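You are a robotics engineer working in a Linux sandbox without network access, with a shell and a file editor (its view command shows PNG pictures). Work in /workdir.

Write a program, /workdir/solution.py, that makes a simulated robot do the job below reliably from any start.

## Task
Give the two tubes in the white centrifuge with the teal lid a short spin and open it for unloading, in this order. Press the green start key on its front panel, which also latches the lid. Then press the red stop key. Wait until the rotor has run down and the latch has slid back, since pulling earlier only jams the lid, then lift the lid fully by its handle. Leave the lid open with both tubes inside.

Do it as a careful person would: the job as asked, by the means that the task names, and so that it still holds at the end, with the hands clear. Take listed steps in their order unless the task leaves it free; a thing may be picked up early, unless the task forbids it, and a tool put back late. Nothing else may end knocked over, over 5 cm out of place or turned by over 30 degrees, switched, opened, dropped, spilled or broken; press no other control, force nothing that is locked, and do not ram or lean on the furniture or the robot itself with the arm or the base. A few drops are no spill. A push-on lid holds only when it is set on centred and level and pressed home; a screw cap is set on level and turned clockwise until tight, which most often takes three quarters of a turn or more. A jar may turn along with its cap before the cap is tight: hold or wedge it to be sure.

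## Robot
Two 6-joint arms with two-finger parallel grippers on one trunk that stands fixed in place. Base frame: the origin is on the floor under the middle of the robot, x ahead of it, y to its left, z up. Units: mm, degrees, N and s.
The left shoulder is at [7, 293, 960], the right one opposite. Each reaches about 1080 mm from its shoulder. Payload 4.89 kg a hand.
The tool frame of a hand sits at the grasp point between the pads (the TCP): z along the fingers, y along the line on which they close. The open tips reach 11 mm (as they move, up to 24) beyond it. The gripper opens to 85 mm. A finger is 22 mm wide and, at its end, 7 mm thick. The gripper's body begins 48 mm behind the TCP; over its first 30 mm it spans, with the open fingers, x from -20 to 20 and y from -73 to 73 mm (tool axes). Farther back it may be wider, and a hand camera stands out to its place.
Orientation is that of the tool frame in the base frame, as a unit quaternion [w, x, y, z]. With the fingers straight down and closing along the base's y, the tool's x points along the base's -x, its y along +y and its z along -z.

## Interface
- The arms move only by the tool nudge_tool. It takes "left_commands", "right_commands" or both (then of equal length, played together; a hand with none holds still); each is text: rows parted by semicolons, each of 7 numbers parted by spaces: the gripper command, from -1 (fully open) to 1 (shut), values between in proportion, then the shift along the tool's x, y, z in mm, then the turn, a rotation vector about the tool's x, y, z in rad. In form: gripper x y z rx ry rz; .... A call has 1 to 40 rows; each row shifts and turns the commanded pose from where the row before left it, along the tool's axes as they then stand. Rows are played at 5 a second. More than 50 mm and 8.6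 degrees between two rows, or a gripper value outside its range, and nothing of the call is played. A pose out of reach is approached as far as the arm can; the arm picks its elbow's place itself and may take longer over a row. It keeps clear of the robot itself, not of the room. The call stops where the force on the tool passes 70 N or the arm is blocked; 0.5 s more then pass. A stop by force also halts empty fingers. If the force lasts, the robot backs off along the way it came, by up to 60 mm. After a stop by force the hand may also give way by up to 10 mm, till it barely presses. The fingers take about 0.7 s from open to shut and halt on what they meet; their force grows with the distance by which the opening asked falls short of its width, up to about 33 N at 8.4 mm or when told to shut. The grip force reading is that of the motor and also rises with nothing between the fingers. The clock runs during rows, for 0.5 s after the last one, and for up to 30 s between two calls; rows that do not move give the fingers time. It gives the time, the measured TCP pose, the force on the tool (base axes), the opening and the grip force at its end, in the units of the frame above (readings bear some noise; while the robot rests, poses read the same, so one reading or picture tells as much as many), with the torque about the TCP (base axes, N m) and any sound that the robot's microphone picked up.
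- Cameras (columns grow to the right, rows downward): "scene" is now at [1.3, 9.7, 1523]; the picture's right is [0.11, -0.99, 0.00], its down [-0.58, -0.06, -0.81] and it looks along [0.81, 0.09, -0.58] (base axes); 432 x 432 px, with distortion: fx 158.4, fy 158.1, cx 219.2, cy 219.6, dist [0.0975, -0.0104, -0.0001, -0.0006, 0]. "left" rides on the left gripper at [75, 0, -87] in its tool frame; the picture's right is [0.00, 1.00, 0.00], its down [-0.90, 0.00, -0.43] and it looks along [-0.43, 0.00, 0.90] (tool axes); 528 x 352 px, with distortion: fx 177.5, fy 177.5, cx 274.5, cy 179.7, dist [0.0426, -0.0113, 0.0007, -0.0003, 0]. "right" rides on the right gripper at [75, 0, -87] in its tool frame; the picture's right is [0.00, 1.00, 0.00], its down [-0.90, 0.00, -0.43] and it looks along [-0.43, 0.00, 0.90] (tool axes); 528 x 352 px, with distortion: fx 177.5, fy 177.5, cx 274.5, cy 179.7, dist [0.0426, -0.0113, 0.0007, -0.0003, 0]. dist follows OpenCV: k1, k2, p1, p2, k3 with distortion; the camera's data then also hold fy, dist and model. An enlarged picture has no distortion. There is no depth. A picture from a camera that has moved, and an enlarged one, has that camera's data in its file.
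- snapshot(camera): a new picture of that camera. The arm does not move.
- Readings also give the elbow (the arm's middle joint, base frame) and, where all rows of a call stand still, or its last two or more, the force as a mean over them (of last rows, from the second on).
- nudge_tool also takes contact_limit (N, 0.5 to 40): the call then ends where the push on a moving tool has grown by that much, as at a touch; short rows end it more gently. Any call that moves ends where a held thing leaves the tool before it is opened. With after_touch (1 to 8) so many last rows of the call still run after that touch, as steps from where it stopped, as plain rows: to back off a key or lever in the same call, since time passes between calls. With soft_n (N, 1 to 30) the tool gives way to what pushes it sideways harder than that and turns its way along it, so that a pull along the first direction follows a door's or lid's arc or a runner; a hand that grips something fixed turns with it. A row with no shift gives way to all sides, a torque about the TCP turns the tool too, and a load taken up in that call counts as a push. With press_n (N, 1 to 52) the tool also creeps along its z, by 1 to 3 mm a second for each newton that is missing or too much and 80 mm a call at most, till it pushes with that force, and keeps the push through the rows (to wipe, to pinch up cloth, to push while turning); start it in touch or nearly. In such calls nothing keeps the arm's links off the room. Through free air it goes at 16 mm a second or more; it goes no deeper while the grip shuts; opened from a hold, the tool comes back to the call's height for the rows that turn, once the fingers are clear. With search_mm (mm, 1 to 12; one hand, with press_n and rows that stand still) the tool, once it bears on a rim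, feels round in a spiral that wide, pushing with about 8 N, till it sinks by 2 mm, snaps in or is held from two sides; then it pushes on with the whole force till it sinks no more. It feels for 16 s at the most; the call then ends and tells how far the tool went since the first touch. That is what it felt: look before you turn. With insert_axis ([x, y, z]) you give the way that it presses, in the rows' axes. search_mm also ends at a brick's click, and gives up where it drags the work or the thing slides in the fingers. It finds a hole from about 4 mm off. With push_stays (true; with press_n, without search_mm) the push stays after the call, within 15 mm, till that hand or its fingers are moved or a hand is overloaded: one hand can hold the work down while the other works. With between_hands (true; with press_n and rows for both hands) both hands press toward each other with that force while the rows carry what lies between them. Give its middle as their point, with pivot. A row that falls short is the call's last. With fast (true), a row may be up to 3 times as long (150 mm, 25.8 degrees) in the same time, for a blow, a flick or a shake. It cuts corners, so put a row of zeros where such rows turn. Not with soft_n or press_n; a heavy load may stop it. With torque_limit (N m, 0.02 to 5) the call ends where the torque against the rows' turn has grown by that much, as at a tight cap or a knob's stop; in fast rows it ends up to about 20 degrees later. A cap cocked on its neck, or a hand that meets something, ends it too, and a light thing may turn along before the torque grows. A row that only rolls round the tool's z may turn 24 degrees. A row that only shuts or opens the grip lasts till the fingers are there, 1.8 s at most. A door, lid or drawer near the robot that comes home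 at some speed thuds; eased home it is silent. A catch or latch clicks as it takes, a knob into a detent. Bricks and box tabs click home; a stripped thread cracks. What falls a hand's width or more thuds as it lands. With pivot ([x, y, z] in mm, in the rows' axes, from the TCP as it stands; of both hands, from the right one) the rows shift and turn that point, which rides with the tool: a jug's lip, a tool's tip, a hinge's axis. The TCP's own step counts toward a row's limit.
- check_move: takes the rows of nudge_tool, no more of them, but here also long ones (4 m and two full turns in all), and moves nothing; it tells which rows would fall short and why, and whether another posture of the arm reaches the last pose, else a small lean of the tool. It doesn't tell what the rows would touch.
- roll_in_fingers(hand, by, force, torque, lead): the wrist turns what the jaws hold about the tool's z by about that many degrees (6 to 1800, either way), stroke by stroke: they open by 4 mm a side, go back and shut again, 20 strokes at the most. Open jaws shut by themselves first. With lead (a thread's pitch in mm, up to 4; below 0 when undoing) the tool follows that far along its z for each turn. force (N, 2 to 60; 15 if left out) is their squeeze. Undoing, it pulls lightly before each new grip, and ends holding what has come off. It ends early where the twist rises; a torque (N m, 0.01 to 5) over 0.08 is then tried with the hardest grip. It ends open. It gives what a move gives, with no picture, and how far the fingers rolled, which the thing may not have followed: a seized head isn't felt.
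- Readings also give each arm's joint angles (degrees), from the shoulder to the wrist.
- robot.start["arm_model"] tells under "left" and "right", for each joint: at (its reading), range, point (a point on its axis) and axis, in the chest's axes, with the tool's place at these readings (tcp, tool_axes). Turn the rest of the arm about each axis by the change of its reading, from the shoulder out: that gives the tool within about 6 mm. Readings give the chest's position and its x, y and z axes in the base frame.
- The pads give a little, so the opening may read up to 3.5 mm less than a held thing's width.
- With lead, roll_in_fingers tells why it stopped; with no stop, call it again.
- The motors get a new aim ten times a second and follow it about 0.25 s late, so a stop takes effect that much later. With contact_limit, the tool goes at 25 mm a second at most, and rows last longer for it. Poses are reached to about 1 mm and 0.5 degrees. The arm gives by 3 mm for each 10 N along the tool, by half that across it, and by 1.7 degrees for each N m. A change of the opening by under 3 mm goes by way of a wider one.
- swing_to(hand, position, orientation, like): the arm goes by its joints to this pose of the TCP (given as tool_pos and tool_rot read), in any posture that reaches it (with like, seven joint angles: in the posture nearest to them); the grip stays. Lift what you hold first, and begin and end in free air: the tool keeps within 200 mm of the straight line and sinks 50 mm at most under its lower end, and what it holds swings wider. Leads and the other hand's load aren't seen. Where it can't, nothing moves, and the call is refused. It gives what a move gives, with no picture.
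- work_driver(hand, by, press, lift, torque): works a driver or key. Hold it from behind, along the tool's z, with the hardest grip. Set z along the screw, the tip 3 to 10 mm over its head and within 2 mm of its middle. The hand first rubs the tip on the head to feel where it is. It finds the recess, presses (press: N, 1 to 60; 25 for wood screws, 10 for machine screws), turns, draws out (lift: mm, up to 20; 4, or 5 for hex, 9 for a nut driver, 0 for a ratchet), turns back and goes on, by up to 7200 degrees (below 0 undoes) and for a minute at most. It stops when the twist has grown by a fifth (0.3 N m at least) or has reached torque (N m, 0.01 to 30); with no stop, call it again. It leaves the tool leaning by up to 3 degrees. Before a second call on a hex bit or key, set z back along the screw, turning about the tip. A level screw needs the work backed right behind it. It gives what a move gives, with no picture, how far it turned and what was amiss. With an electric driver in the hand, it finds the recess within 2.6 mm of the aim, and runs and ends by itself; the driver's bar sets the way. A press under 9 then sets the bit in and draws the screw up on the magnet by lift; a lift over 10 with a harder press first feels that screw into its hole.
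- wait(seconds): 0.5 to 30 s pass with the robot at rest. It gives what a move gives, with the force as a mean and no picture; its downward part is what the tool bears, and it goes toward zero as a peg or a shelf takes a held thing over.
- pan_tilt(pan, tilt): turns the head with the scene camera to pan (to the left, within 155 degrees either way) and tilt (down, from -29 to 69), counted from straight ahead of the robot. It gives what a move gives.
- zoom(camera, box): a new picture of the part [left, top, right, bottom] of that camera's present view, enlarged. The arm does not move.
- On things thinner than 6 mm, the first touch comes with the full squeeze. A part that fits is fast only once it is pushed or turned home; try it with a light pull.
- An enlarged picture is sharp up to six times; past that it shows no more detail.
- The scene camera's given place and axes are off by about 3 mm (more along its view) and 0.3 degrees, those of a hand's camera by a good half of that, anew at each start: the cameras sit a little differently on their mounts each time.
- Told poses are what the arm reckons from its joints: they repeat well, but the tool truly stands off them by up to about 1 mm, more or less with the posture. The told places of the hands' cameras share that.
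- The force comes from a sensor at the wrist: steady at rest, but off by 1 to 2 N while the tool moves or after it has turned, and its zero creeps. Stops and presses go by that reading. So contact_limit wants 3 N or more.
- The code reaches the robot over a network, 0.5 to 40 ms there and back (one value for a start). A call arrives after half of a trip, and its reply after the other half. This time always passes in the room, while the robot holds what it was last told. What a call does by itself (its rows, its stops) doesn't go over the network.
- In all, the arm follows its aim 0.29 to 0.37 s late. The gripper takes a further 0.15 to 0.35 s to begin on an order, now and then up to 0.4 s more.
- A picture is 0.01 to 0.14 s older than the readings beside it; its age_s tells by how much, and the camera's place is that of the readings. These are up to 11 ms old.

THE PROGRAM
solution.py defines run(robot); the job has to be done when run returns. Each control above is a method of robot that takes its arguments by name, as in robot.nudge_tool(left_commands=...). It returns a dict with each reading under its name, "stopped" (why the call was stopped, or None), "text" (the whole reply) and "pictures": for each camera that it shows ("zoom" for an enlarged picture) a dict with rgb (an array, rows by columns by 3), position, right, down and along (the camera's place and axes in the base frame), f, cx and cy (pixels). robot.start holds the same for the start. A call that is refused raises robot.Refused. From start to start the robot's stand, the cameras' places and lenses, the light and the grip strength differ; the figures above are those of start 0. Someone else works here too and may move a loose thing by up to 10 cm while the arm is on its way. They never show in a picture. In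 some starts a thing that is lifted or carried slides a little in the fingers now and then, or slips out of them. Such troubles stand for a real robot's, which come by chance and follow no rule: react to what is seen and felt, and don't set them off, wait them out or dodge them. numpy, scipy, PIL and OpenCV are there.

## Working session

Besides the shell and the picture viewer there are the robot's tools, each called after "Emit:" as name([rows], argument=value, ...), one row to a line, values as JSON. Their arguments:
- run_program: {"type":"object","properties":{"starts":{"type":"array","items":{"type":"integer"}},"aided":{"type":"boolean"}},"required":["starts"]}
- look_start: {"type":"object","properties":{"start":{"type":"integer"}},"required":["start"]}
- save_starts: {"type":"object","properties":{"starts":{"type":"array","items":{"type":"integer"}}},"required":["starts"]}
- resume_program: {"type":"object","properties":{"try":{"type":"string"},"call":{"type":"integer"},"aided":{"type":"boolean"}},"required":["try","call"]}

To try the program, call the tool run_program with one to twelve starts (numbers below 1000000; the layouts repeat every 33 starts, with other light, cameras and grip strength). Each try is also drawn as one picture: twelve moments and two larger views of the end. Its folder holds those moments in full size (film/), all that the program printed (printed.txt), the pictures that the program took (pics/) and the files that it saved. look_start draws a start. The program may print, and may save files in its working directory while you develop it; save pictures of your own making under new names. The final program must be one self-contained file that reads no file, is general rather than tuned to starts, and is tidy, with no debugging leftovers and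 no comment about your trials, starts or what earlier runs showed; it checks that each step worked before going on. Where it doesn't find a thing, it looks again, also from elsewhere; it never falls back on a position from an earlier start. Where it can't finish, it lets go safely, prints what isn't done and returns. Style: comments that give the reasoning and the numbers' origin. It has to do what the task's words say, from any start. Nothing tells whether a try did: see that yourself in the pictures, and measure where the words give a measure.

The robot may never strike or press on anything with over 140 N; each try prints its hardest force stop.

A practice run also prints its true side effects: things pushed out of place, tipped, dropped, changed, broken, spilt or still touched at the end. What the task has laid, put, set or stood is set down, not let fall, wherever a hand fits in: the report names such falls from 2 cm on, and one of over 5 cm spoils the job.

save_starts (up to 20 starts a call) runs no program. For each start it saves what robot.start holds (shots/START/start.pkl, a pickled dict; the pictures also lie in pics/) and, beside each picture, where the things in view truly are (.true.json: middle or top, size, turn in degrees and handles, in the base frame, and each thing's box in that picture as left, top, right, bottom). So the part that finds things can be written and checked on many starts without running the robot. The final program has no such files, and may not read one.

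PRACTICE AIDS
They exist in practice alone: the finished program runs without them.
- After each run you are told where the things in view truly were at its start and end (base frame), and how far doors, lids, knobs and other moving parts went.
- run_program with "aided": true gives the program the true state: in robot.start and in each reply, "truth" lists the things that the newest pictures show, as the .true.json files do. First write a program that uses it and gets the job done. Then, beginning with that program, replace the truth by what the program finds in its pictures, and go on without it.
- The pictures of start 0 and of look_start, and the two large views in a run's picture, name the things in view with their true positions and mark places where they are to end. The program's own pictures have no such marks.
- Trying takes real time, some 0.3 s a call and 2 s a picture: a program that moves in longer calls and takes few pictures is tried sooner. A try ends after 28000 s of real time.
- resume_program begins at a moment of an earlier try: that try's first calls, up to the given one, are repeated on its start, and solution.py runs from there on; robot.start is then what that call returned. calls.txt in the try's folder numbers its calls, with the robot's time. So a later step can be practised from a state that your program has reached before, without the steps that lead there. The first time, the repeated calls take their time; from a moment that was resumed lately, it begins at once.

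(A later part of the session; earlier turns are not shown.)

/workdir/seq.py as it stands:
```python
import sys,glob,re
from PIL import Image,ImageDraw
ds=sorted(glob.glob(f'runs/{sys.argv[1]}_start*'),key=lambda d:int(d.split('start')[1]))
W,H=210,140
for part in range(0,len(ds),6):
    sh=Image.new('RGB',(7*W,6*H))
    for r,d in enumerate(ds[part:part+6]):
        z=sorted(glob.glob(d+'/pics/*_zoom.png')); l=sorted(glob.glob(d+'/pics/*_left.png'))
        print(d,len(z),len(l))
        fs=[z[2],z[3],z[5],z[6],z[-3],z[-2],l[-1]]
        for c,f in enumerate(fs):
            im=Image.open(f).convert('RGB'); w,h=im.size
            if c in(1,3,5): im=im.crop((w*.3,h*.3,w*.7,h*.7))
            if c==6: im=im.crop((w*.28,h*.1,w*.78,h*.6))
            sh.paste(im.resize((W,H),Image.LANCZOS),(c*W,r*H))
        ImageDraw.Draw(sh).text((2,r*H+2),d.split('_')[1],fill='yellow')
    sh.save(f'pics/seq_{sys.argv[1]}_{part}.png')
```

View /workdir/pics/seq_019_0.png

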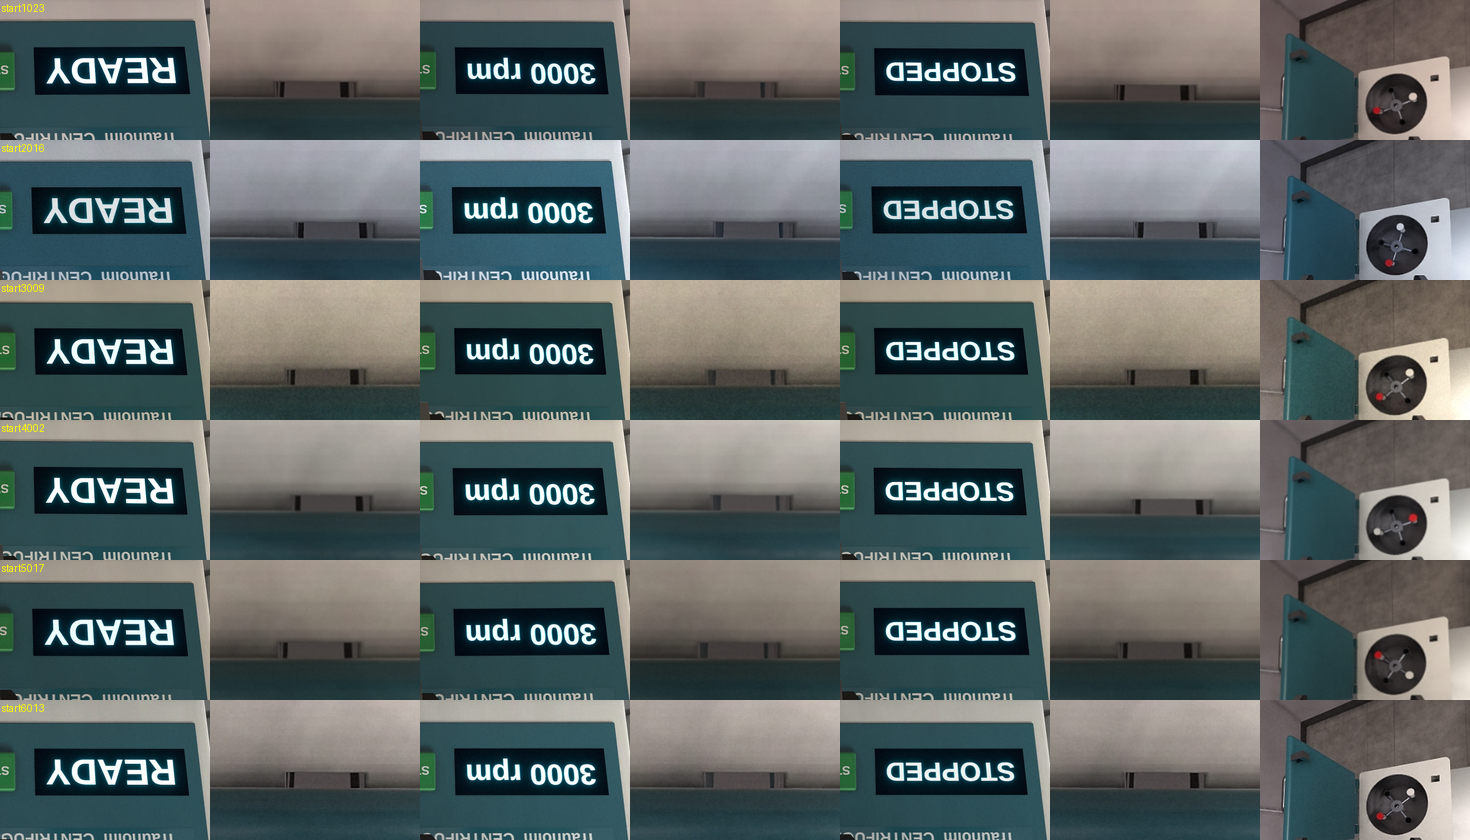

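View /workdir/pics/seq_019_6.png

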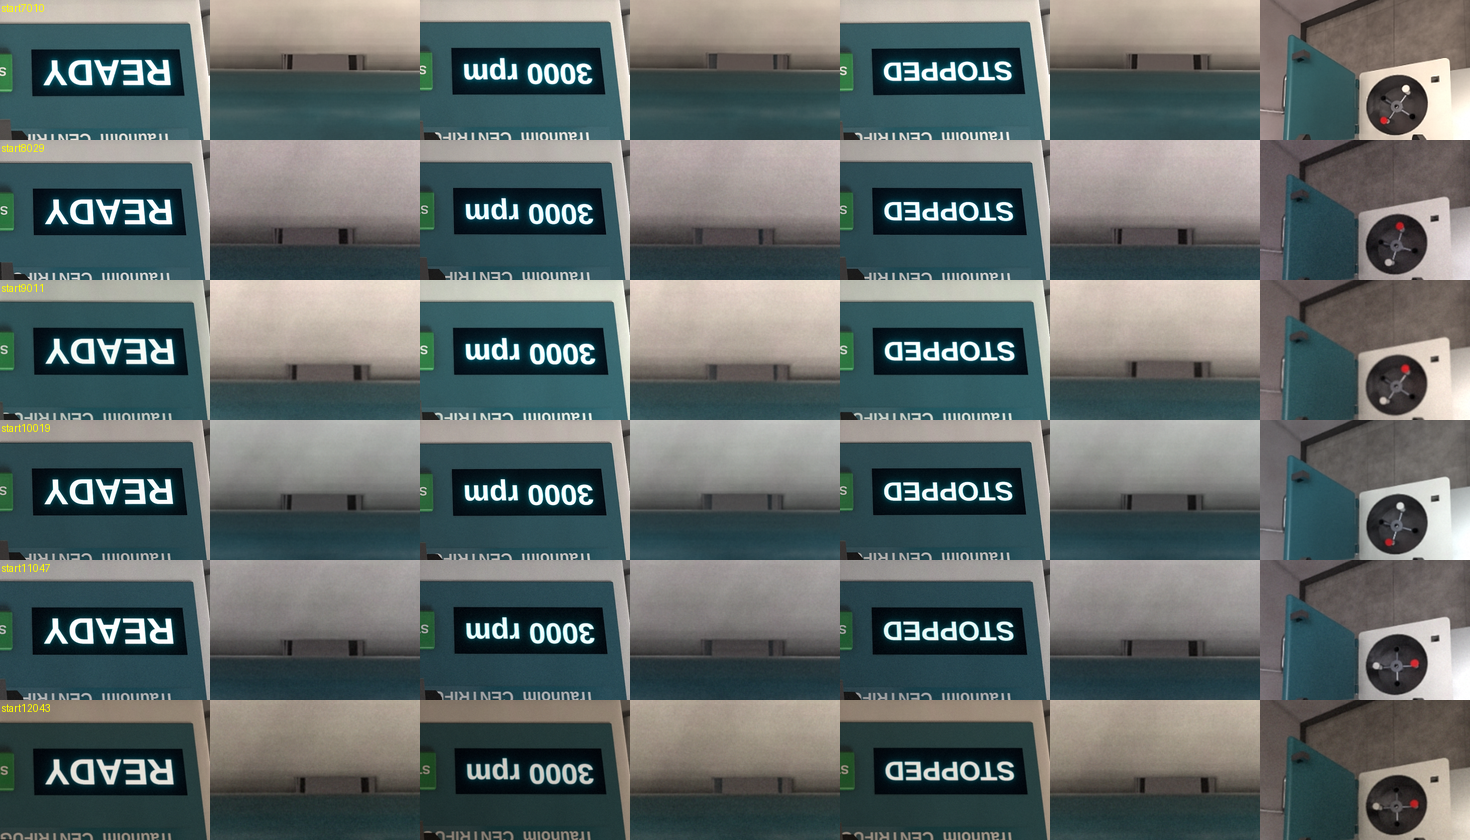

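Emit:
run_program(starts=[135993,271659,314166,428745,577021,602254,733456,818181,904517,161803,241421,999983])

```text
start 135993: the program ran to its end; ended at 93 s after 68 calls; force stops 0; side effects: none; picture: runs/020_start135993/film.png
truly, at the start (base frame, mm): centrifuge start key middle [628.0, -13.0, 940.0], slid to -0.0 (shut 0.0, open 2.0); centrifuge stop key middle [628.0, -56.0, 940.0], slid to -0.0 (shut 0.0, open 2.0); centrifuge lid middle [779.0, 22.0, 1028.0], turned to -0.0 degrees (shut 0.0, open 95.0)
truly, at the end (base frame, mm): centrifuge start key middle [628.0, -13.0, 940.0], slid to -0.0 (shut 0.0, open 2.0); centrifuge stop key middle [628.0, -56.0, 940.0], slid to -0.0 (shut 0.0, open 2.0); centrifuge lid middle [921.0, 22.0, 1151.0], turned to 95.0 degrees (shut 0.0, open 95.0)
truly, parts that move: centrifuge start key slides from 0 (shut) to 2 (open) mm: -0 at the start, -0 to -0 on the way, -0 at the end; centrifuge stop key slides from 0 (shut) to 2 (open) mm: -0 at the start, -0 to -0 on the way, -0 at the end; centrifuge lid turns from 0 (shut) to 95 (open) degrees: -0 at the start, -0 to 95 on the way, 95 at the end; heater key slides from 0 (shut) to 2 (open) mm: -0 at the start, -0 to -0 on the way, -0 at the end; centrifuge lock bolt slides from 0 (shut) to 18 (open) mm: 18 at the start, 18 to 18 on the way, 18 at the end; centrifuge rotor turns from 0 (shut) to 360 (open) degrees: 2880 at the start, 2880 to 2880 on the way, 2880 at the end
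Done: the tubes are spun and the lid is open.

start 271659: the program ran to its end; ended at 91 s after 67 calls; force stops 0; side effects: none; picture: runs/020_start271659/film.png
truly, at the start (base frame, mm): centrifuge start key middle [628.0, -13.0, 940.0], slid to -0.0 (shut 0.0, open 2.0); centrifuge stop key middle [628.0, -56.0, 940.0], slid to -0.0 (shut 0.0, open 2.0); centrifuge lid middle [779.0, 22.0, 1028.0], turned to -0.0 degrees (shut 0.0, open 95.0)
truly, at the end (base frame, mm): centrifuge start key middle [628.0, -13.0, 940.0], slid to -0.0 (shut 0.0, open 2.0); centrifuge stop key middle [628.0, -56.0, 940.0], slid to -0.0 (shut 0.0, open 2.0); centrifuge lid middle [921.0, 22.0, 1151.0], turned to 95.0 degrees (shut 0.0, open 95.0)
truly, parts that move: centrifuge start key slides from 0 (shut) to 2 (open) mm: -0 at the start, -0 to -0 on the way, -0 at the end; centrifuge stop key slides from 0 (shut) to 2 (open) mm: -0 at the start, -0 to -0 on the way, -0 at the end; centrifuge lid turns from 0 (shut) to 95 (open) degrees: -0 at the start, -0 to 95 on the way, 95 at the end; heater key slides from 0 (shut) to 2 (open) mm: -0 at the start, -0 to -0 on the way, -0 at the end; centrifuge lock bolt slides from 0 (shut) to 18 (open) mm: 18 at the start, 18 to 18 on the way, 18 at the end; centrifuge rotor turns from 0 (shut) to 360 (open) degrees: 2952 at the start, 2952 to 2952 on the way, 2952 at the end
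Done: the tubes are spun and the lid is open.

start 314166: the program ran to its end; ended at 91 s after 68 calls; force stops 0; side effects: none; picture: runs/020_start314166/film.png
truly, at the start (base frame, mm): centrifuge start key middle [628.0, -13.0, 940.0], slid to -0.0 (shut 0.0, open 2.0); centrifuge stop key middle [628.0, -56.0, 940.0], slid to -0.0 (shut 0.0, open 2.0); centrifuge lid middle [779.0, 22.0, 1028.0], turned to -0.0 degrees (shut 0.0, open 95.0)
truly, at the end (base frame, mm): centrifuge start key middle [628.0, -13.0, 940.0], slid to -0.0 (shut 0.0, open 2.0); centrifuge stop key middle [628.0, -56.0, 940.0], slid to -0.0 (shut 0.0, open 2.0); centrifuge lid middle [921.0, 22.0, 1151.0], turned to 95.0 degrees (shut 0.0, open 95.0)
truly, parts that move: centrifuge start key slides from 0 (shut) to 2 (open) mm: -0 at the start, -0 to -0 on the way, -0 at the end; centrifuge stop key slides from 0 (shut) to 2 (open) mm: -0 at the start, -0 to -0 on the way, -0 at the end; centrifuge lid turns from 0 (shut) to 95 (open) degrees: -0 at the start, -0 to 95 on the way, 95 at the end; heater key slides from 0 (shut) to 2 (open) mm: -0 at the start, -0 to -0 on the way, -0 at the end; centrifuge lock bolt slides from 0 (shut) to 18 (open) mm: 18 at the start, 18 to 18 on the way, 18 at the end; centrifuge rotor turns from 0 (shut) to 360 (open) degrees: 2934 at the start, 2934 to 2934 on the way, 2934 at the end
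Done: the tubes are spun and the lid is open.

start 428745: the program ran to its end; ended at 91 s after 69 calls; force stops 0; side effects: none; picture: runs/020_start428745/film.png
truly, at the start (base frame, mm): centrifuge start key middle [628.0, -13.0, 940.0], slid to -0.0 (shut 0.0, open 2.0); centrifuge stop key middle [628.0, -56.0, 940.0], slid to -0.0 (shut 0.0, open 2.0); centrifuge lid middle [779.0, 22.0, 1028.0], turned to -0.0 degrees (shut 0.0, open 95.0)
truly, at the end (base frame, mm): centrifuge start key middle [628.0, -13.0, 940.0], slid to -0.0 (shut 0.0, open 2.0); centrifuge stop key middle [628.0, -56.0, 940.0], slid to -0.0 (shut 0.0, open 2.0); centrifuge lid middle [921.0, 22.0, 1151.0], turned to 95.0 degrees (shut 0.0, open 95.0)
truly, parts that move: centrifuge start key slides from 0 (shut) to 2 (open) mm: -0 at the start, -0 to -0 on the way, -0 at the end; centrifuge stop key slides from 0 (shut) to 2 (open) mm: -0 at the start, -0 to -0 on the way, -0 at the end; centrifuge lid turns from 0 (shut) to 95 (open) degrees: -0 at the start, -0 to 95 on the way, 95 at the end; heater key slides from 0 (shut) to 2 (open) mm: -0 at the start, -0 to -0 on the way, -0 at the end; centrifuge lock bolt slides from 0 (shut) to 18 (open) mm: 18 at the start, 18 to 18 on the way, 18 at the end; centrifuge rotor turns from 0 (shut) to 360 (open) degrees: 3096 at the start, 3096 to 3096 on the way, 3096 at the end
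Done: the tubes are spun and the lid is open.

start 577021: the program ran to its end; ended at 91 s after 61 calls; force stops 0; side effects: none; picture: runs/020_start577021/film.png
truly, at the start (base frame, mm): centrifuge start key middle [578.0, 37.0, 940.0], slid to -0.0 (shut 0.0, open 2.0); centrifuge stop key middle [578.0, -6.0, 940.0], slid to -0.0 (shut 0.0, open 2.0); centrifuge lid middle [729.0, 72.0, 1028.0], turned to -0.0 degrees (shut 0.0, open 95.0)
truly, at the end (base frame, mm): centrifuge start key middle [578.0, 37.0, 940.0], slid to -0.0 (shut 0.0, open 2.0); centrifuge stop key middle [578.0, -6.0, 940.0], slid to -0.0 (shut 0.0, open 2.0); centrifuge lid middle [871.0, 72.0, 1151.0], turned to 95.0 degrees (shut 0.0, open 95.0)
truly, parts that move: centrifuge start key slides from 0 (shut) to 2 (open) mm: -0 at the start, -0 to -0 on the way, -0 at the end; centrifuge stop key slides from 0 (shut) to 2 (open) mm: -0 at the start, -0 to -0 on the way, -0 at the end; centrifuge lid turns from 0 (shut) to 95 (open) degrees: -0 at the start, -0 to 95 on the way, 95 at the end; heater key slides from 0 (shut) to 2 (open) mm: -0 at the start, -0 to -0 on the way, -0 at the end; centrifuge lock bolt slides from 0 (shut) to 18 (open) mm: 18 at the start, 18 to 18 on the way, 18 at the end; centrifuge rotor turns from 0 (shut) to 360 (open) degrees: 2700 at the start, 2700 to 2700 on the way, 2700 at the end
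Done: the tubes are spun and the lid is open.

start 602254: the program ran to its end; ended at 91 s after 60 calls; force stops 0; side effects: none; picture: runs/020_start602254/film.png
truly, at the start (base frame, mm): centrifuge start key middle [578.0, 87.0, 940.0], slid to -0.0 (shut 0.0, open 2.0); centrifuge stop key middle [578.0, 44.0, 940.0], slid to -0.0 (shut 0.0, open 2.0); centrifuge lid middle [729.0, 122.0, 1028.0], turned to -0.0 degrees (shut 0.0, open 95.0)
truly, at the end (base frame, mm): centrifuge start key middle [578.0, 87.0, 940.0], slid to -0.0 (shut 0.0, open 2.0); centrifuge stop key middle [578.0, 44.0, 940.0], slid to -0.0 (shut 0.0, open 2.0); centrifuge lid middle [871.0, 122.0, 1151.0], turned to 95.0 degrees (shut 0.0, open 95.0)
truly, parts that move: centrifuge start key slides from 0 (shut) to 2 (open) mm: -0 at the start, -0 to -0 on the way, -0 at the end; centrifuge stop key slides from 0 (shut) to 2 (open) mm: -0 at the start, -0 to -0 on the way, -0 at the end; centrifuge lid turns from 0 (shut) to 95 (open) degrees: -0 at the start, -0 to 95 on the way, 95 at the end; heater key slides from 0 (shut) to 2 (open) mm: -0 at the start, -0 to -0 on the way, -0 at the end; centrifuge lock bolt slides from 0 (shut) to 18 (open) mm: 18 at the start, 18 to 18 on the way, 18 at the end; centrifuge rotor turns from 0 (shut) to 360 (open) degrees: 2934 at the start, 2934 to 2934 on the way, 2934 at the end
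Done: the tubes are spun and the lid is open.

start 733456: the program ran to its end; ended at 95 s after 60 calls; force stops 0; side effects: none; picture: runs/020_start733456/film.png
truly, at the start (base frame, mm): centrifuge start key middle [578.0, 37.0, 940.0], slid to -0.0 (shut 0.0, open 2.0); centrifuge stop key middle [578.0, -6.0, 940.0], slid to -0.0 (shut 0.0, open 2.0); centrifuge lid middle [729.0, 72.0, 1028.0], turned to -0.0 degrees (shut 0.0, open 95.0)
truly, at the end (base frame, mm): centrifuge start key middle [578.0, 37.0, 940.0], slid to -0.0 (shut 0.0, open 2.0); centrifuge stop key middle [578.0, -6.0, 940.0], slid to -0.0 (shut 0.0, open 2.0); centrifuge lid middle [871.0, 72.0, 1151.0], turned to 95.0 degrees (shut 0.0, open 95.0)
truly, parts that move: centrifuge start key slides from 0 (shut) to 2 (open) mm: -0 at the start, -0 to -0 on the way, -0 at the end; centrifuge stop key slides from 0 (shut) to 2 (open) mm: -0 at the start, -0 to -0 on the way, -0 at the end; centrifuge lid turns from 0 (shut) to 95 (open) degrees: -0 at the start, -0 to 95 on the way, 95 at the end; heater key slides from 0 (shut) to 2 (open) mm: -0 at the start, -0 to -0 on the way, -0 at the end; centrifuge lock bolt slides from 0 (shut) to 18 (open) mm: 18 at the start, 18 to 18 on the way, 18 at the end; centrifuge rotor turns from 0 (shut) to 360 (open) degrees: 3222 at the start, 3222 to 3222 on the way, 3222 at the end
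Done: the tubes are spun and the lid is open.

start 818181: the program ran to its end; ended at 91 s after 59 calls; force stops 0; side effects: none; picture: runs/020_start818181/film.png
truly, at the start (base frame, mm): centrifuge start key middle [578.0, 87.0, 940.0], slid to -0.0 (shut 0.0, open 2.0); centrifuge stop key middle [578.0, 44.0, 940.0], slid to -0.0 (shut 0.0, open 2.0); centrifuge lid middle [729.0, 122.0, 1028.0], turned to -0.0 degrees (shut 0.0, open 95.0)
truly, at the end (base frame, mm): centrifuge start key middle [578.0, 87.0, 940.0], slid to -0.0 (shut 0.0, open 2.0); centrifuge stop key middle [578.0, 44.0, 940.0], slid to -0.0 (shut 0.0, open 2.0); centrifuge lid middle [871.0, 122.0, 1151.0], turned to 95.0 degrees (shut 0.0, open 95.0)
truly, parts that move: centrifuge start key slides from 0 (shut) to 2 (open) mm: -0 at the start, -0 to -0 on the way, -0 at the end; centrifuge stop key slides from 0 (shut) to 2 (open) mm: -0 at the start, -0 to -0 on the way, -0 at the end; centrifuge lid turns from 0 (shut) to 95 (open) degrees: -0 at the start, -0 to 95 on the way, 95 at the end; heater key slides from 0 (shut) to 2 (open) mm: -0 at the start, -0 to -0 on the way, -0 at the end; centrifuge lock bolt slides from 0 (shut) to 18 (open) mm: 18 at the start, 18 to 18 on the way, 18 at the end; centrifuge rotor turns from 0 (shut) to 360 (open) degrees: 2862 at the start, 2862 to 2862 on the way, 2862 at the end
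Done: the tubes are spun and the lid is open.

start 904517: the program ran to its end; ended at 96 s after 61 calls; force stops 0; side effects: none; picture: runs/020_start904517/film.png
truly, at the start (base frame, mm): centrifuge start key middle [578.0, 37.0, 940.0], slid to -0.0 (shut 0.0, open 2.0); centrifuge stop key middle [578.0, -6.0, 940.0], slid to -0.0 (shut 0.0, open 2.0); centrifuge lid middle [729.0, 72.0, 1028.0], turned to -0.0 degrees (shut 0.0, open 95.0)
truly, at the end (base frame, mm): centrifuge start key middle [578.0, 37.0, 940.0], slid to -0.0 (shut 0.0, open 2.0); centrifuge stop key middle [578.0, -6.0, 940.0], slid to -0.0 (shut 0.0, open 2.0); centrifuge lid middle [871.0, 72.0, 1151.0], turned to 95.0 degrees (shut 0.0, open 95.0)
truly, parts that move: centrifuge start key slides from 0 (shut) to 2 (open) mm: -0 at the start, -0 to -0 on the way, -0 at the end; centrifuge stop key slides from 0 (shut) to 2 (open) mm: -0 at the start, -0 to -0 on the way, -0 at the end; centrifuge lid turns from 0 (shut) to 95 (open) degrees: -0 at the start, -0 to 95 on the way, 95 at the end; heater key slides from 0 (shut) to 2 (open) mm: -0 at the start, -0 to -0 on the way, -0 at the end; centrifuge lock bolt slides from 0 (shut) to 18 (open) mm: 18 at the start, 18 to 18 on the way, 18 at the end; centrifuge rotor turns from 0 (shut) to 360 (open) degrees: 2898 at the start, 2898 to 2898 on the way, 2898 at the end
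Done: the tubes are spun and the lid is open.

start 161803: the program ran to its end; ended at 91 s after 59 calls; force stops 0; side effects: none; picture: runs/020_start161803/film.png
truly, at the start (base frame, mm): centrifuge start key middle [578.0, 87.0, 940.0], slid to -0.0 (shut 0.0, open 2.0); centrifuge stop key middle [578.0, 44.0, 940.0], slid to -0.0 (shut 0.0, open 2.0); centrifuge lid middle [729.0, 122.0, 1028.0], turned to -0.0 degrees (shut 0.0, open 95.0)
truly, at the end (base frame, mm): centrifuge start key middle [578.0, 87.0, 940.0], slid to -0.0 (shut 0.0, open 2.0); centrifuge stop key middle [578.0, 44.0, 940.0], slid to -0.0 (shut 0.0, open 2.0); centrifuge lid middle [871.0, 122.0, 1151.0], turned to 95.0 degrees (shut 0.0, open 95.0)
truly, parts that move: centrifuge start key slides from 0 (shut) to 2 (open) mm: -0 at the start, -0 to -0 on the way, -0 at the end; centrifuge stop key slides from 0 (shut) to 2 (open) mm: -0 at the start, -0 to -0 on the way, -0 at the end; centrifuge lid turns from 0 (shut) to 95 (open) degrees: -0 at the start, -0 to 95 on the way, 95 at the end; heater key slides from 0 (shut) to 2 (open) mm: -0 at the start, -0 to -0 on the way, -0 at the end; centrifuge lock bolt slides from 0 (shut) to 18 (open) mm: 18 at the start, 18 to 18 on the way, 18 at the end; centrifuge rotor turns from 0 (shut) to 360 (open) degrees: 3024 at the start, 3024 to 3024 on the way, 3024 at the end
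Done: the tubes are spun and the lid is open.

start 241421: the program ran to its end; ended at 93 s after 61 calls; force stops 0; side effects: none; picture: runs/020_start241421/film.png
truly, at the start (base frame, mm): centrifuge start key middle [578.0, 37.0, 940.0], slid to -0.0 (shut 0.0, open 2.0); centrifuge stop key middle [578.0, -6.0, 940.0], slid to -0.0 (shut 0.0, open 2.0); centrifuge lid middle [729.0, 72.0, 1028.0], turned to -0.0 degrees (shut 0.0, open 95.0)
truly, at the end (base frame, mm): centrifuge start key middle [578.0, 37.0, 940.0], slid to -0.0 (shut 0.0, open 2.0); centrifuge stop key middle [578.0, -6.0, 940.0], slid to -0.0 (shut 0.0, open 2.0); centrifuge lid middle [871.0, 72.0, 1151.0], turned to 95.0 degrees (shut 0.0, open 95.0)
truly, parts that move: centrifuge start key slides from 0 (shut) to 2 (open) mm: -0 at the start, -0 to -0 on the way, -0 at the end; centrifuge stop key slides from 0 (shut) to 2 (open) mm: -0 at the start, -0 to -0 on the way, -0 at the end; centrifuge lid turns from 0 (shut) to 95 (open) degrees: -0 at the start, -0 to 95 on the way, 95 at the end; heater key slides from 0 (shut) to 2 (open) mm: -0 at the start, -0 to -0 on the way, -0 at the end; centrifuge lock bolt slides from 0 (shut) to 18 (open) mm: 18 at the start, 18 to 18 on the way, 18 at the end; centrifuge rotor turns from 0 (shut) to 360 (open) degrees: 3150 at the start, 3150 to 3150 on the way, 3150 at the end
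Done: the tubes are spun and the lid is open.

start 999983: the program ran to its end; ended at 96 s after 60 calls; force stops 0; side effects: none; picture: runs/020_start999983/film.png
truly, at the start (base frame, mm): centrifuge start key middle [578.0, 37.0, 940.0], slid to -0.0 (shut 0.0, open 2.0); centrifuge stop key middle [578.0, -6.0, 940.0], slid to -0.0 (shut 0.0, open 2.0); centrifuge lid middle [729.0, 72.0, 1028.0], turned to -0.0 degrees (shut 0.0, open 95.0)
truly, at the end (base frame, mm): centrifuge start key middle [578.0, 37.0, 940.0], slid to -0.0 (shut 0.0, open 2.0); centrifuge stop key middle [578.0, -6.0, 940.0], slid to -0.0 (shut 0.0, open 2.0); centrifuge lid middle [871.0, 72.0, 1151.0], turned to 95.0 degrees (shut 0.0, open 95.0)
truly, parts that move: centrifuge start key slides from 0 (shut) to 2 (open) mm: -0 at the start, -0 to -0 on the way, -0 at the end; centrifuge stop key slides from 0 (shut) to 2 (open) mm: -0 at the start, -0 to -0 on the way, -0 at the end; centrifuge lid turns from 0 (shut) to 95 (open) degrees: -0 at the start, -0 to 95 on the way, 95 at the end; heater key slides from 0 (shut) to 2 (open) mm: -0 at the start, -0 to -0 on the way, -0 at the end; centrifuge lock bolt slides from 0 (shut) to 18 (open) mm: 18 at the start, 18 to 18 on the way, 18 at the end; centrifuge rotor turns from 0 (shut) to 360 (open) degrees: 3024 at the start, 3024 to 3024 on the way, 3024 at the end
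Done: the tubes are spun and the lid is open.
```

```bash
cd /workdir && for s in 733456 904517 999983; do echo == $s; sed -n 18,26p runs/020_start$s/calls.txt; done; python3 seq.py 020
```

```text
== 733456
18 19.7 s nudge_tool
19 24.4 s nudge_tool
20 26.0 s nudge_tool
21 27.0 s wait
22 27.0 s zoom
23 29.6 s wait
24 29.6 s zoom
25 33.7 s nudge_tool
26 33.8 s check_move
== 904517
18 19.0 s nudge_tool
19 23.0 s nudge_tool
20 24.4 s nudge_tool
21 25.5 s wait
22 25.5 s zoom
23 28.1 s wait
24 28.1 s zoom
25 32.8 s nudge_tool
26 32.8 s check_move
== 999983
18 19.0 s nudge_tool
19 23.4 s nudge_tool
20 24.9 s nudge_tool
21 25.9 s wait
22 26.0 s zoom
23 28.5 s wait
24 28.5 s zoom
25 32.5 s nudge_tool
26 32.5 s check_move
runs/020_start135993 11 4
runs/020_start161803 11 4
runs/020_start241421 11 4
runs/020_start271659 11 4
runs/020_start314166 11 4
runs/020_start428745 11 4
runs/020_start577021 11 4
runs/020_start602254 11 4
runs/020_start733456 11 4
runs/020_start818181 11 4
runs/020_start904517 11 4
runs/020_start999983 11 4
```

View /workdir/pics/seq_020_0.png

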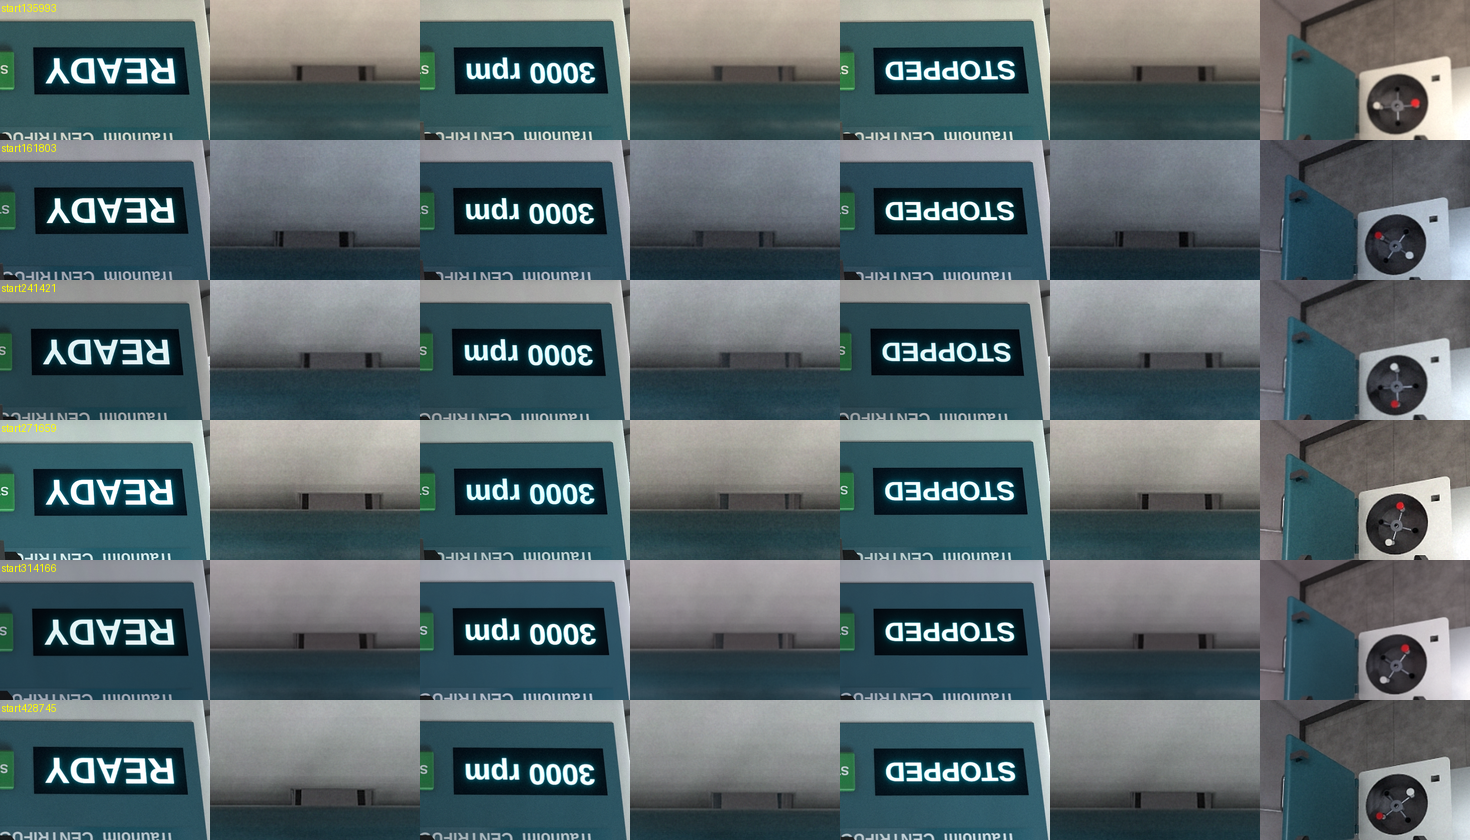

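View /workdir/pics/seq_020_6.png

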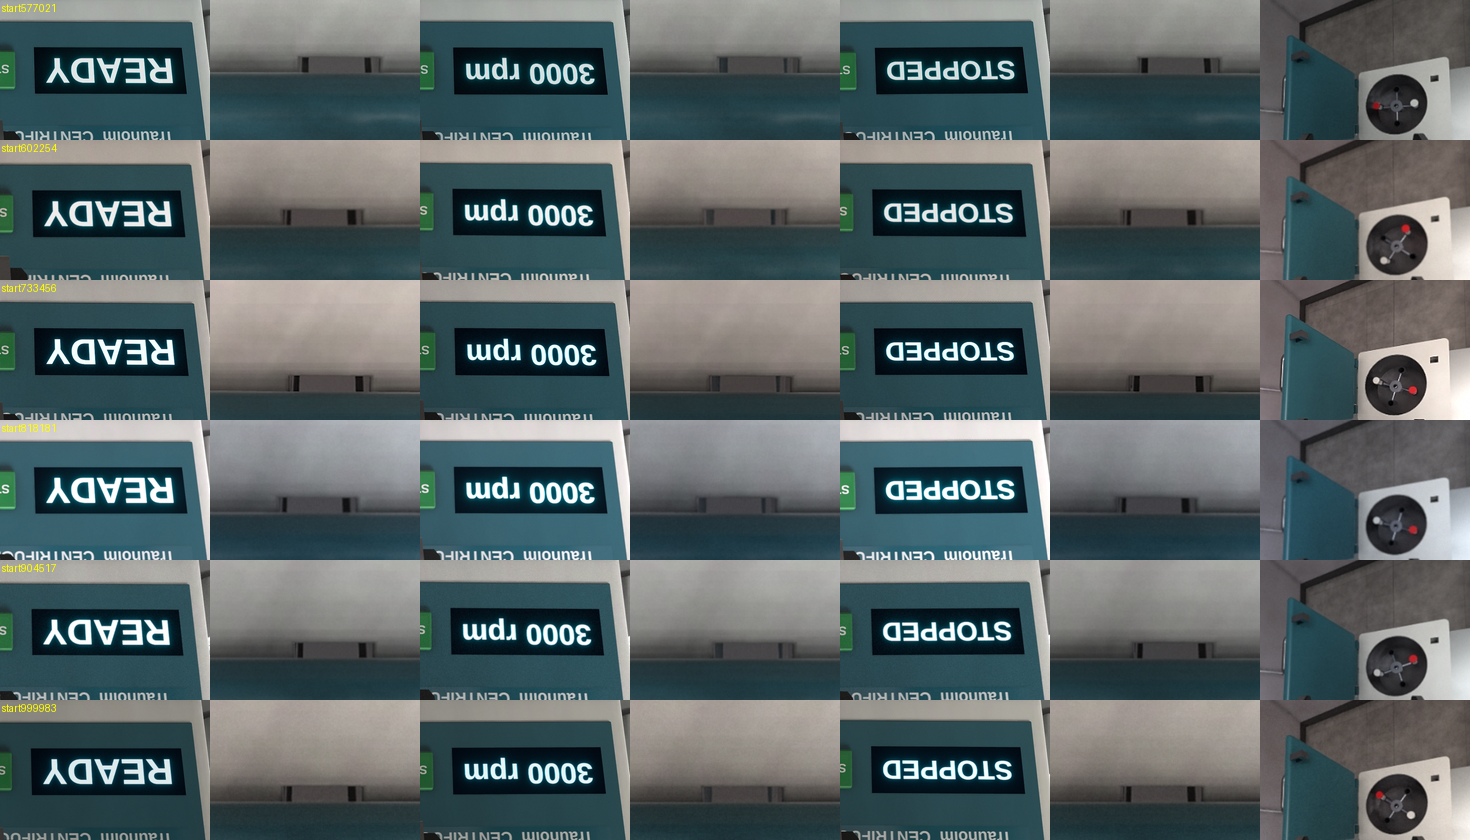

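```bash
cd /workdir && python3 - <<'E'
import glob,numpy as np
for d in sorted(glob.glob('runs/020_start*'))+sorted(glob.glob('runs/019_start*')):
    L=[l.split() for l in open(d+'/calls.txt')]
    t=np.array([float(l[1]) for l in L]); dt=np.diff(np.r_[0,t])
    print(d[14:].ljust(7),' '.join(f'{x:4.1f}' for x,l in zip(dt,L) if l[3]=='nudge_tool'), t[-1])
E
cat runs/019_*/printed.txt runs/020_*/printed.txt | sort | uniq -c; cmp solution.py runs/020_start999983/solution.py && cmp solution.py runs/019_start1023/solution.py && echo same
```

```text
135993   4.3  2.9  1.2  4.1  1.3  1.4  3.9  1.5  5.0  3.3  1.7  2.1  2.3  3.1  2.7  2.6  2.7  2.6  2.2  2.3  1.6  1.5  2.5  8.0  3.7  2.1  2.8  1.8  3.3 92.7
161803   4.1  2.7  1.2  4.3  1.3  1.5  4.1  1.5  4.2  3.3  1.7  2.1  1.8  3.1  2.6  2.7  2.6  2.7  2.6  1.9  1.6  1.7  2.1  2.2  8.1  3.4  2.1  2.0  0.9  3.3 91.2
241421   4.1  2.8  1.5  4.6  1.3  1.5  4.5  1.5  4.8  3.3  1.7  2.1  1.7  3.1  2.7  2.6  2.7  2.7  2.7  1.9  1.5  1.7  2.1  2.3  8.3  4.0  1.9  1.8  0.9  3.3 93.2
271659   4.3  3.3  1.2  4.2  1.3  1.4  4.0  1.4  4.5  3.3  1.7  2.1  1.8  3.1  2.7  2.6  2.7  2.6  2.3  2.3  1.7  1.6  2.5  8.1  3.7  2.1  1.9  0.9  3.3 90.8
314166   4.3  3.2  1.3  4.1  1.3  1.5  4.1  1.5  4.5  3.3  1.6  1.9  2.5  3.1  2.7  2.6  2.7  2.6  2.2  2.5  1.7  1.4  2.5  8.1  3.8  1.9  1.9  1.0  3.2 90.6
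428745   4.2  3.0  1.2  4.5  1.3  1.4  4.5  1.5  4.6  3.2  1.8  2.0  1.7  3.0  2.7  2.6  2.7  2.6  2.3  2.1  1.8  2.1  2.3  8.2  3.6  2.0  1.9  0.9  3.3 90.5
577021   4.1  2.9  1.3  3.4  1.3  1.4  3.5  1.4  4.7  3.3  1.7  2.1  1.6  3.1  2.7  2.6  2.7  2.7  2.6  1.9  2.1  1.7  1.4  2.5  8.3  3.3  2.0  1.9  1.0  3.3 90.8
602254   4.3  2.7  1.3  4.1  1.3  1.5  4.1  1.5  4.4  3.3  1.7  1.9  2.3  3.2  2.6  2.7  2.7  2.7  2.6  1.9  1.7  1.7  1.7  2.5  8.1  3.4  1.9  1.9  1.0  3.2 91.2
733456   4.1  2.7  1.4  4.8  1.3  1.5  4.7  1.6  4.1  3.3  1.7  1.9  2.6  3.1  2.7  2.6  2.7  2.7  2.7  1.9  2.5  1.7  2.2  2.3  8.1  3.7  1.9  1.9  1.0  3.3 94.7
818181   4.0  3.2  1.4  3.5  1.3  1.6  3.7  1.5  4.7  3.3  1.7  1.8  2.5  3.0  2.6  2.6  2.7  2.6  2.6  1.8  1.7  1.6  1.6  2.3  8.2  3.0  1.9  1.8  0.9  4.2 91.0
904517   4.3  2.9  1.4  4.1  1.2  1.4  4.0  1.4  4.7  3.2  1.6  1.9  6.0  3.0  2.7  2.6  2.6  2.6  2.7  1.8  2.0  1.7  2.0  2.2  8.2  3.3  1.9  1.8  0.9  3.4 95.6
999983   4.1  3.0  1.5  4.3  1.3  1.5  4.4  1.5  4.0  3.3  1.7  2.2  6.1  3.1  2.7  2.7  2.7  2.6  2.7  1.9  2.0  1.7  1.8  2.5  8.3  3.4  2.0  1.9  0.9  3.2 96.1
10019    4.0  2.8  1.2  3.7  1.3  1.4  4.0  1.5  4.8  3.3  1.6  2.1  2.3  3.1  2.6  2.7  2.6  2.6  2.7  1.8  2.1  1.7  1.5  2.3  8.3  3.4  2.1  1.9  0.9  3.4 90.7
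1023     4.5  3.3  1.2  4.2  1.3  1.6  4.3  1.5  5.3  3.3  1.7  1.9  1.9  3.1  2.7  2.6  2.7  2.7  2.3  1.5  1.7  2.2  2.3  8.1  3.5  2.1  1.9  1.0  3.4 92.0
11047    4.3  2.7  1.4  3.8  1.3  1.5  3.8  1.5  5.0  3.2  1.7  2.1  1.9  3.0  2.7  2.7  2.6  2.7  2.7  1.9  1.6  1.7  2.1  2.3  8.0  3.5  2.1  2.0  0.9  3.3 92.1
12043    4.2  2.7  1.4  3.9  1.3  1.4  4.0  1.4  5.1  3.2  1.7  2.0  2.2  3.0  2.7  2.6  2.6  2.6  2.6  1.8  2.1  1.6  1.4  2.2  8.3  3.7  2.1  1.8  0.9  3.3 91.0
2016     4.3  3.1  1.5  4.2  1.3  1.8  4.3  1.5  5.1  3.3  1.8  2.1  2.2  3.1  2.7  2.7  2.7  2.7  2.3  2.0  1.7  1.5  2.7  8.1  3.4  2.2  1.9  1.1  3.4 93.0
3009     4.2  3.1  1.5  4.4  1.3  1.5  4.6  1.4  5.0  3.3  1.7  2.1  1.6  3.1  2.6  2.7  2.6  2.7  2.2  1.7  1.7  1.4  2.3  8.1  3.5  1.8  1.9  0.9  3.4 89.6
4002     4.2  3.0  1.2  3.9  1.3  1.4  4.2  1.4  4.9  3.2  1.7  2.0  1.9  3.1  2.6  2.6  2.7  2.6  2.1  2.5  1.7  1.7  2.7  8.0  3.9  2.1  1.8  0.9  3.3 91.3
5017     4.1  2.9  1.2  4.5  1.3  1.5  4.3  1.5  4.2  3.3  1.7  1.9  1.9  3.1  2.7  2.7  2.6  2.7  2.7  1.9  1.5  1.8  1.6  2.3  8.1  3.1  1.9  1.9  1.0  3.4 90.9
6013     4.1  3.0  1.5  3.5  1.3  1.5  3.6  1.5  4.0  3.3  1.8  1.9  2.6  3.1  2.7  2.7  2.7  2.7  2.7  1.9  1.7  1.7  1.6  2.3  8.3  3.4  1.9  1.9  1.0  3.4 90.2
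7010     4.1  2.9  1.3  3.4  1.3  1.6  3.2  1.5  3.9  3.3  1.7  2.1  1.7  3.1  2.7  2.7  2.7  2.7  2.7  1.9  1.5  1.7  1.5  2.3  8.1  3.4  1.9  1.9  1.0  3.4 88.7
8029     4.0  2.9  1.5  4.3  1.3  1.5  4.0  1.5  4.8  3.3  1.7  2.0  1.9  3.0  2.7  2.6  2.7  2.6  2.6  1.9  1.5  1.6  1.8  2.2  8.3  3.2  2.0  2.1  0.9  3.3 91.5
9011     4.2  2.7  1.3  4.2  1.2  1.4  4.1  1.4  4.2  3.3  1.7  2.0  1.6  3.1  2.6  2.6  2.6  2.6  2.7  1.9  2.0  1.7  1.4  2.3  8.2  3.4  1.8  1.8  1.0  3.1 89.3
     24 Done: the tubes are spun and the lid is open.
same
```

View /workdir/runs/020_start999983/film.png

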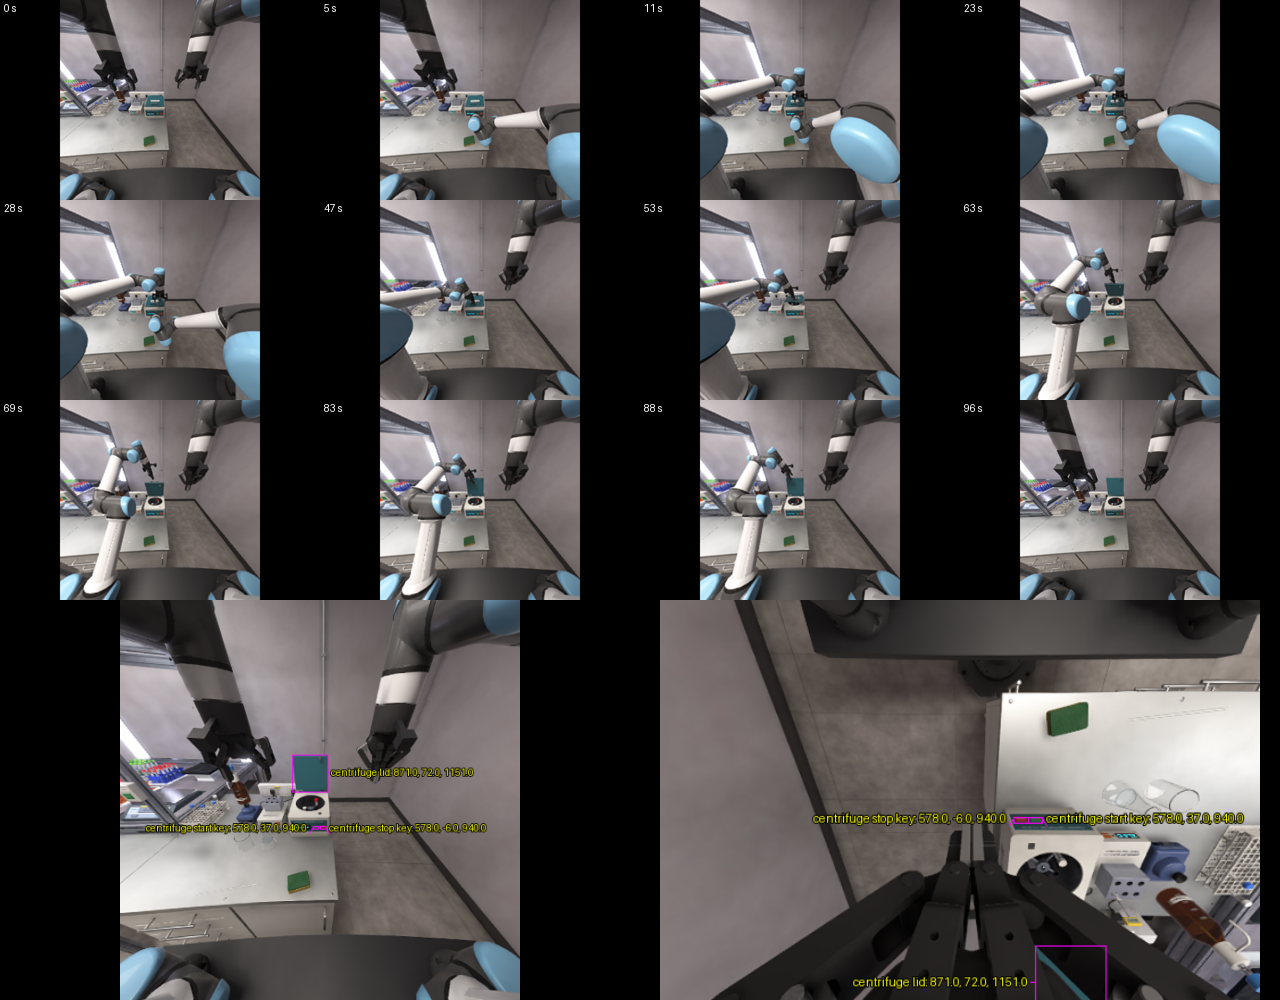

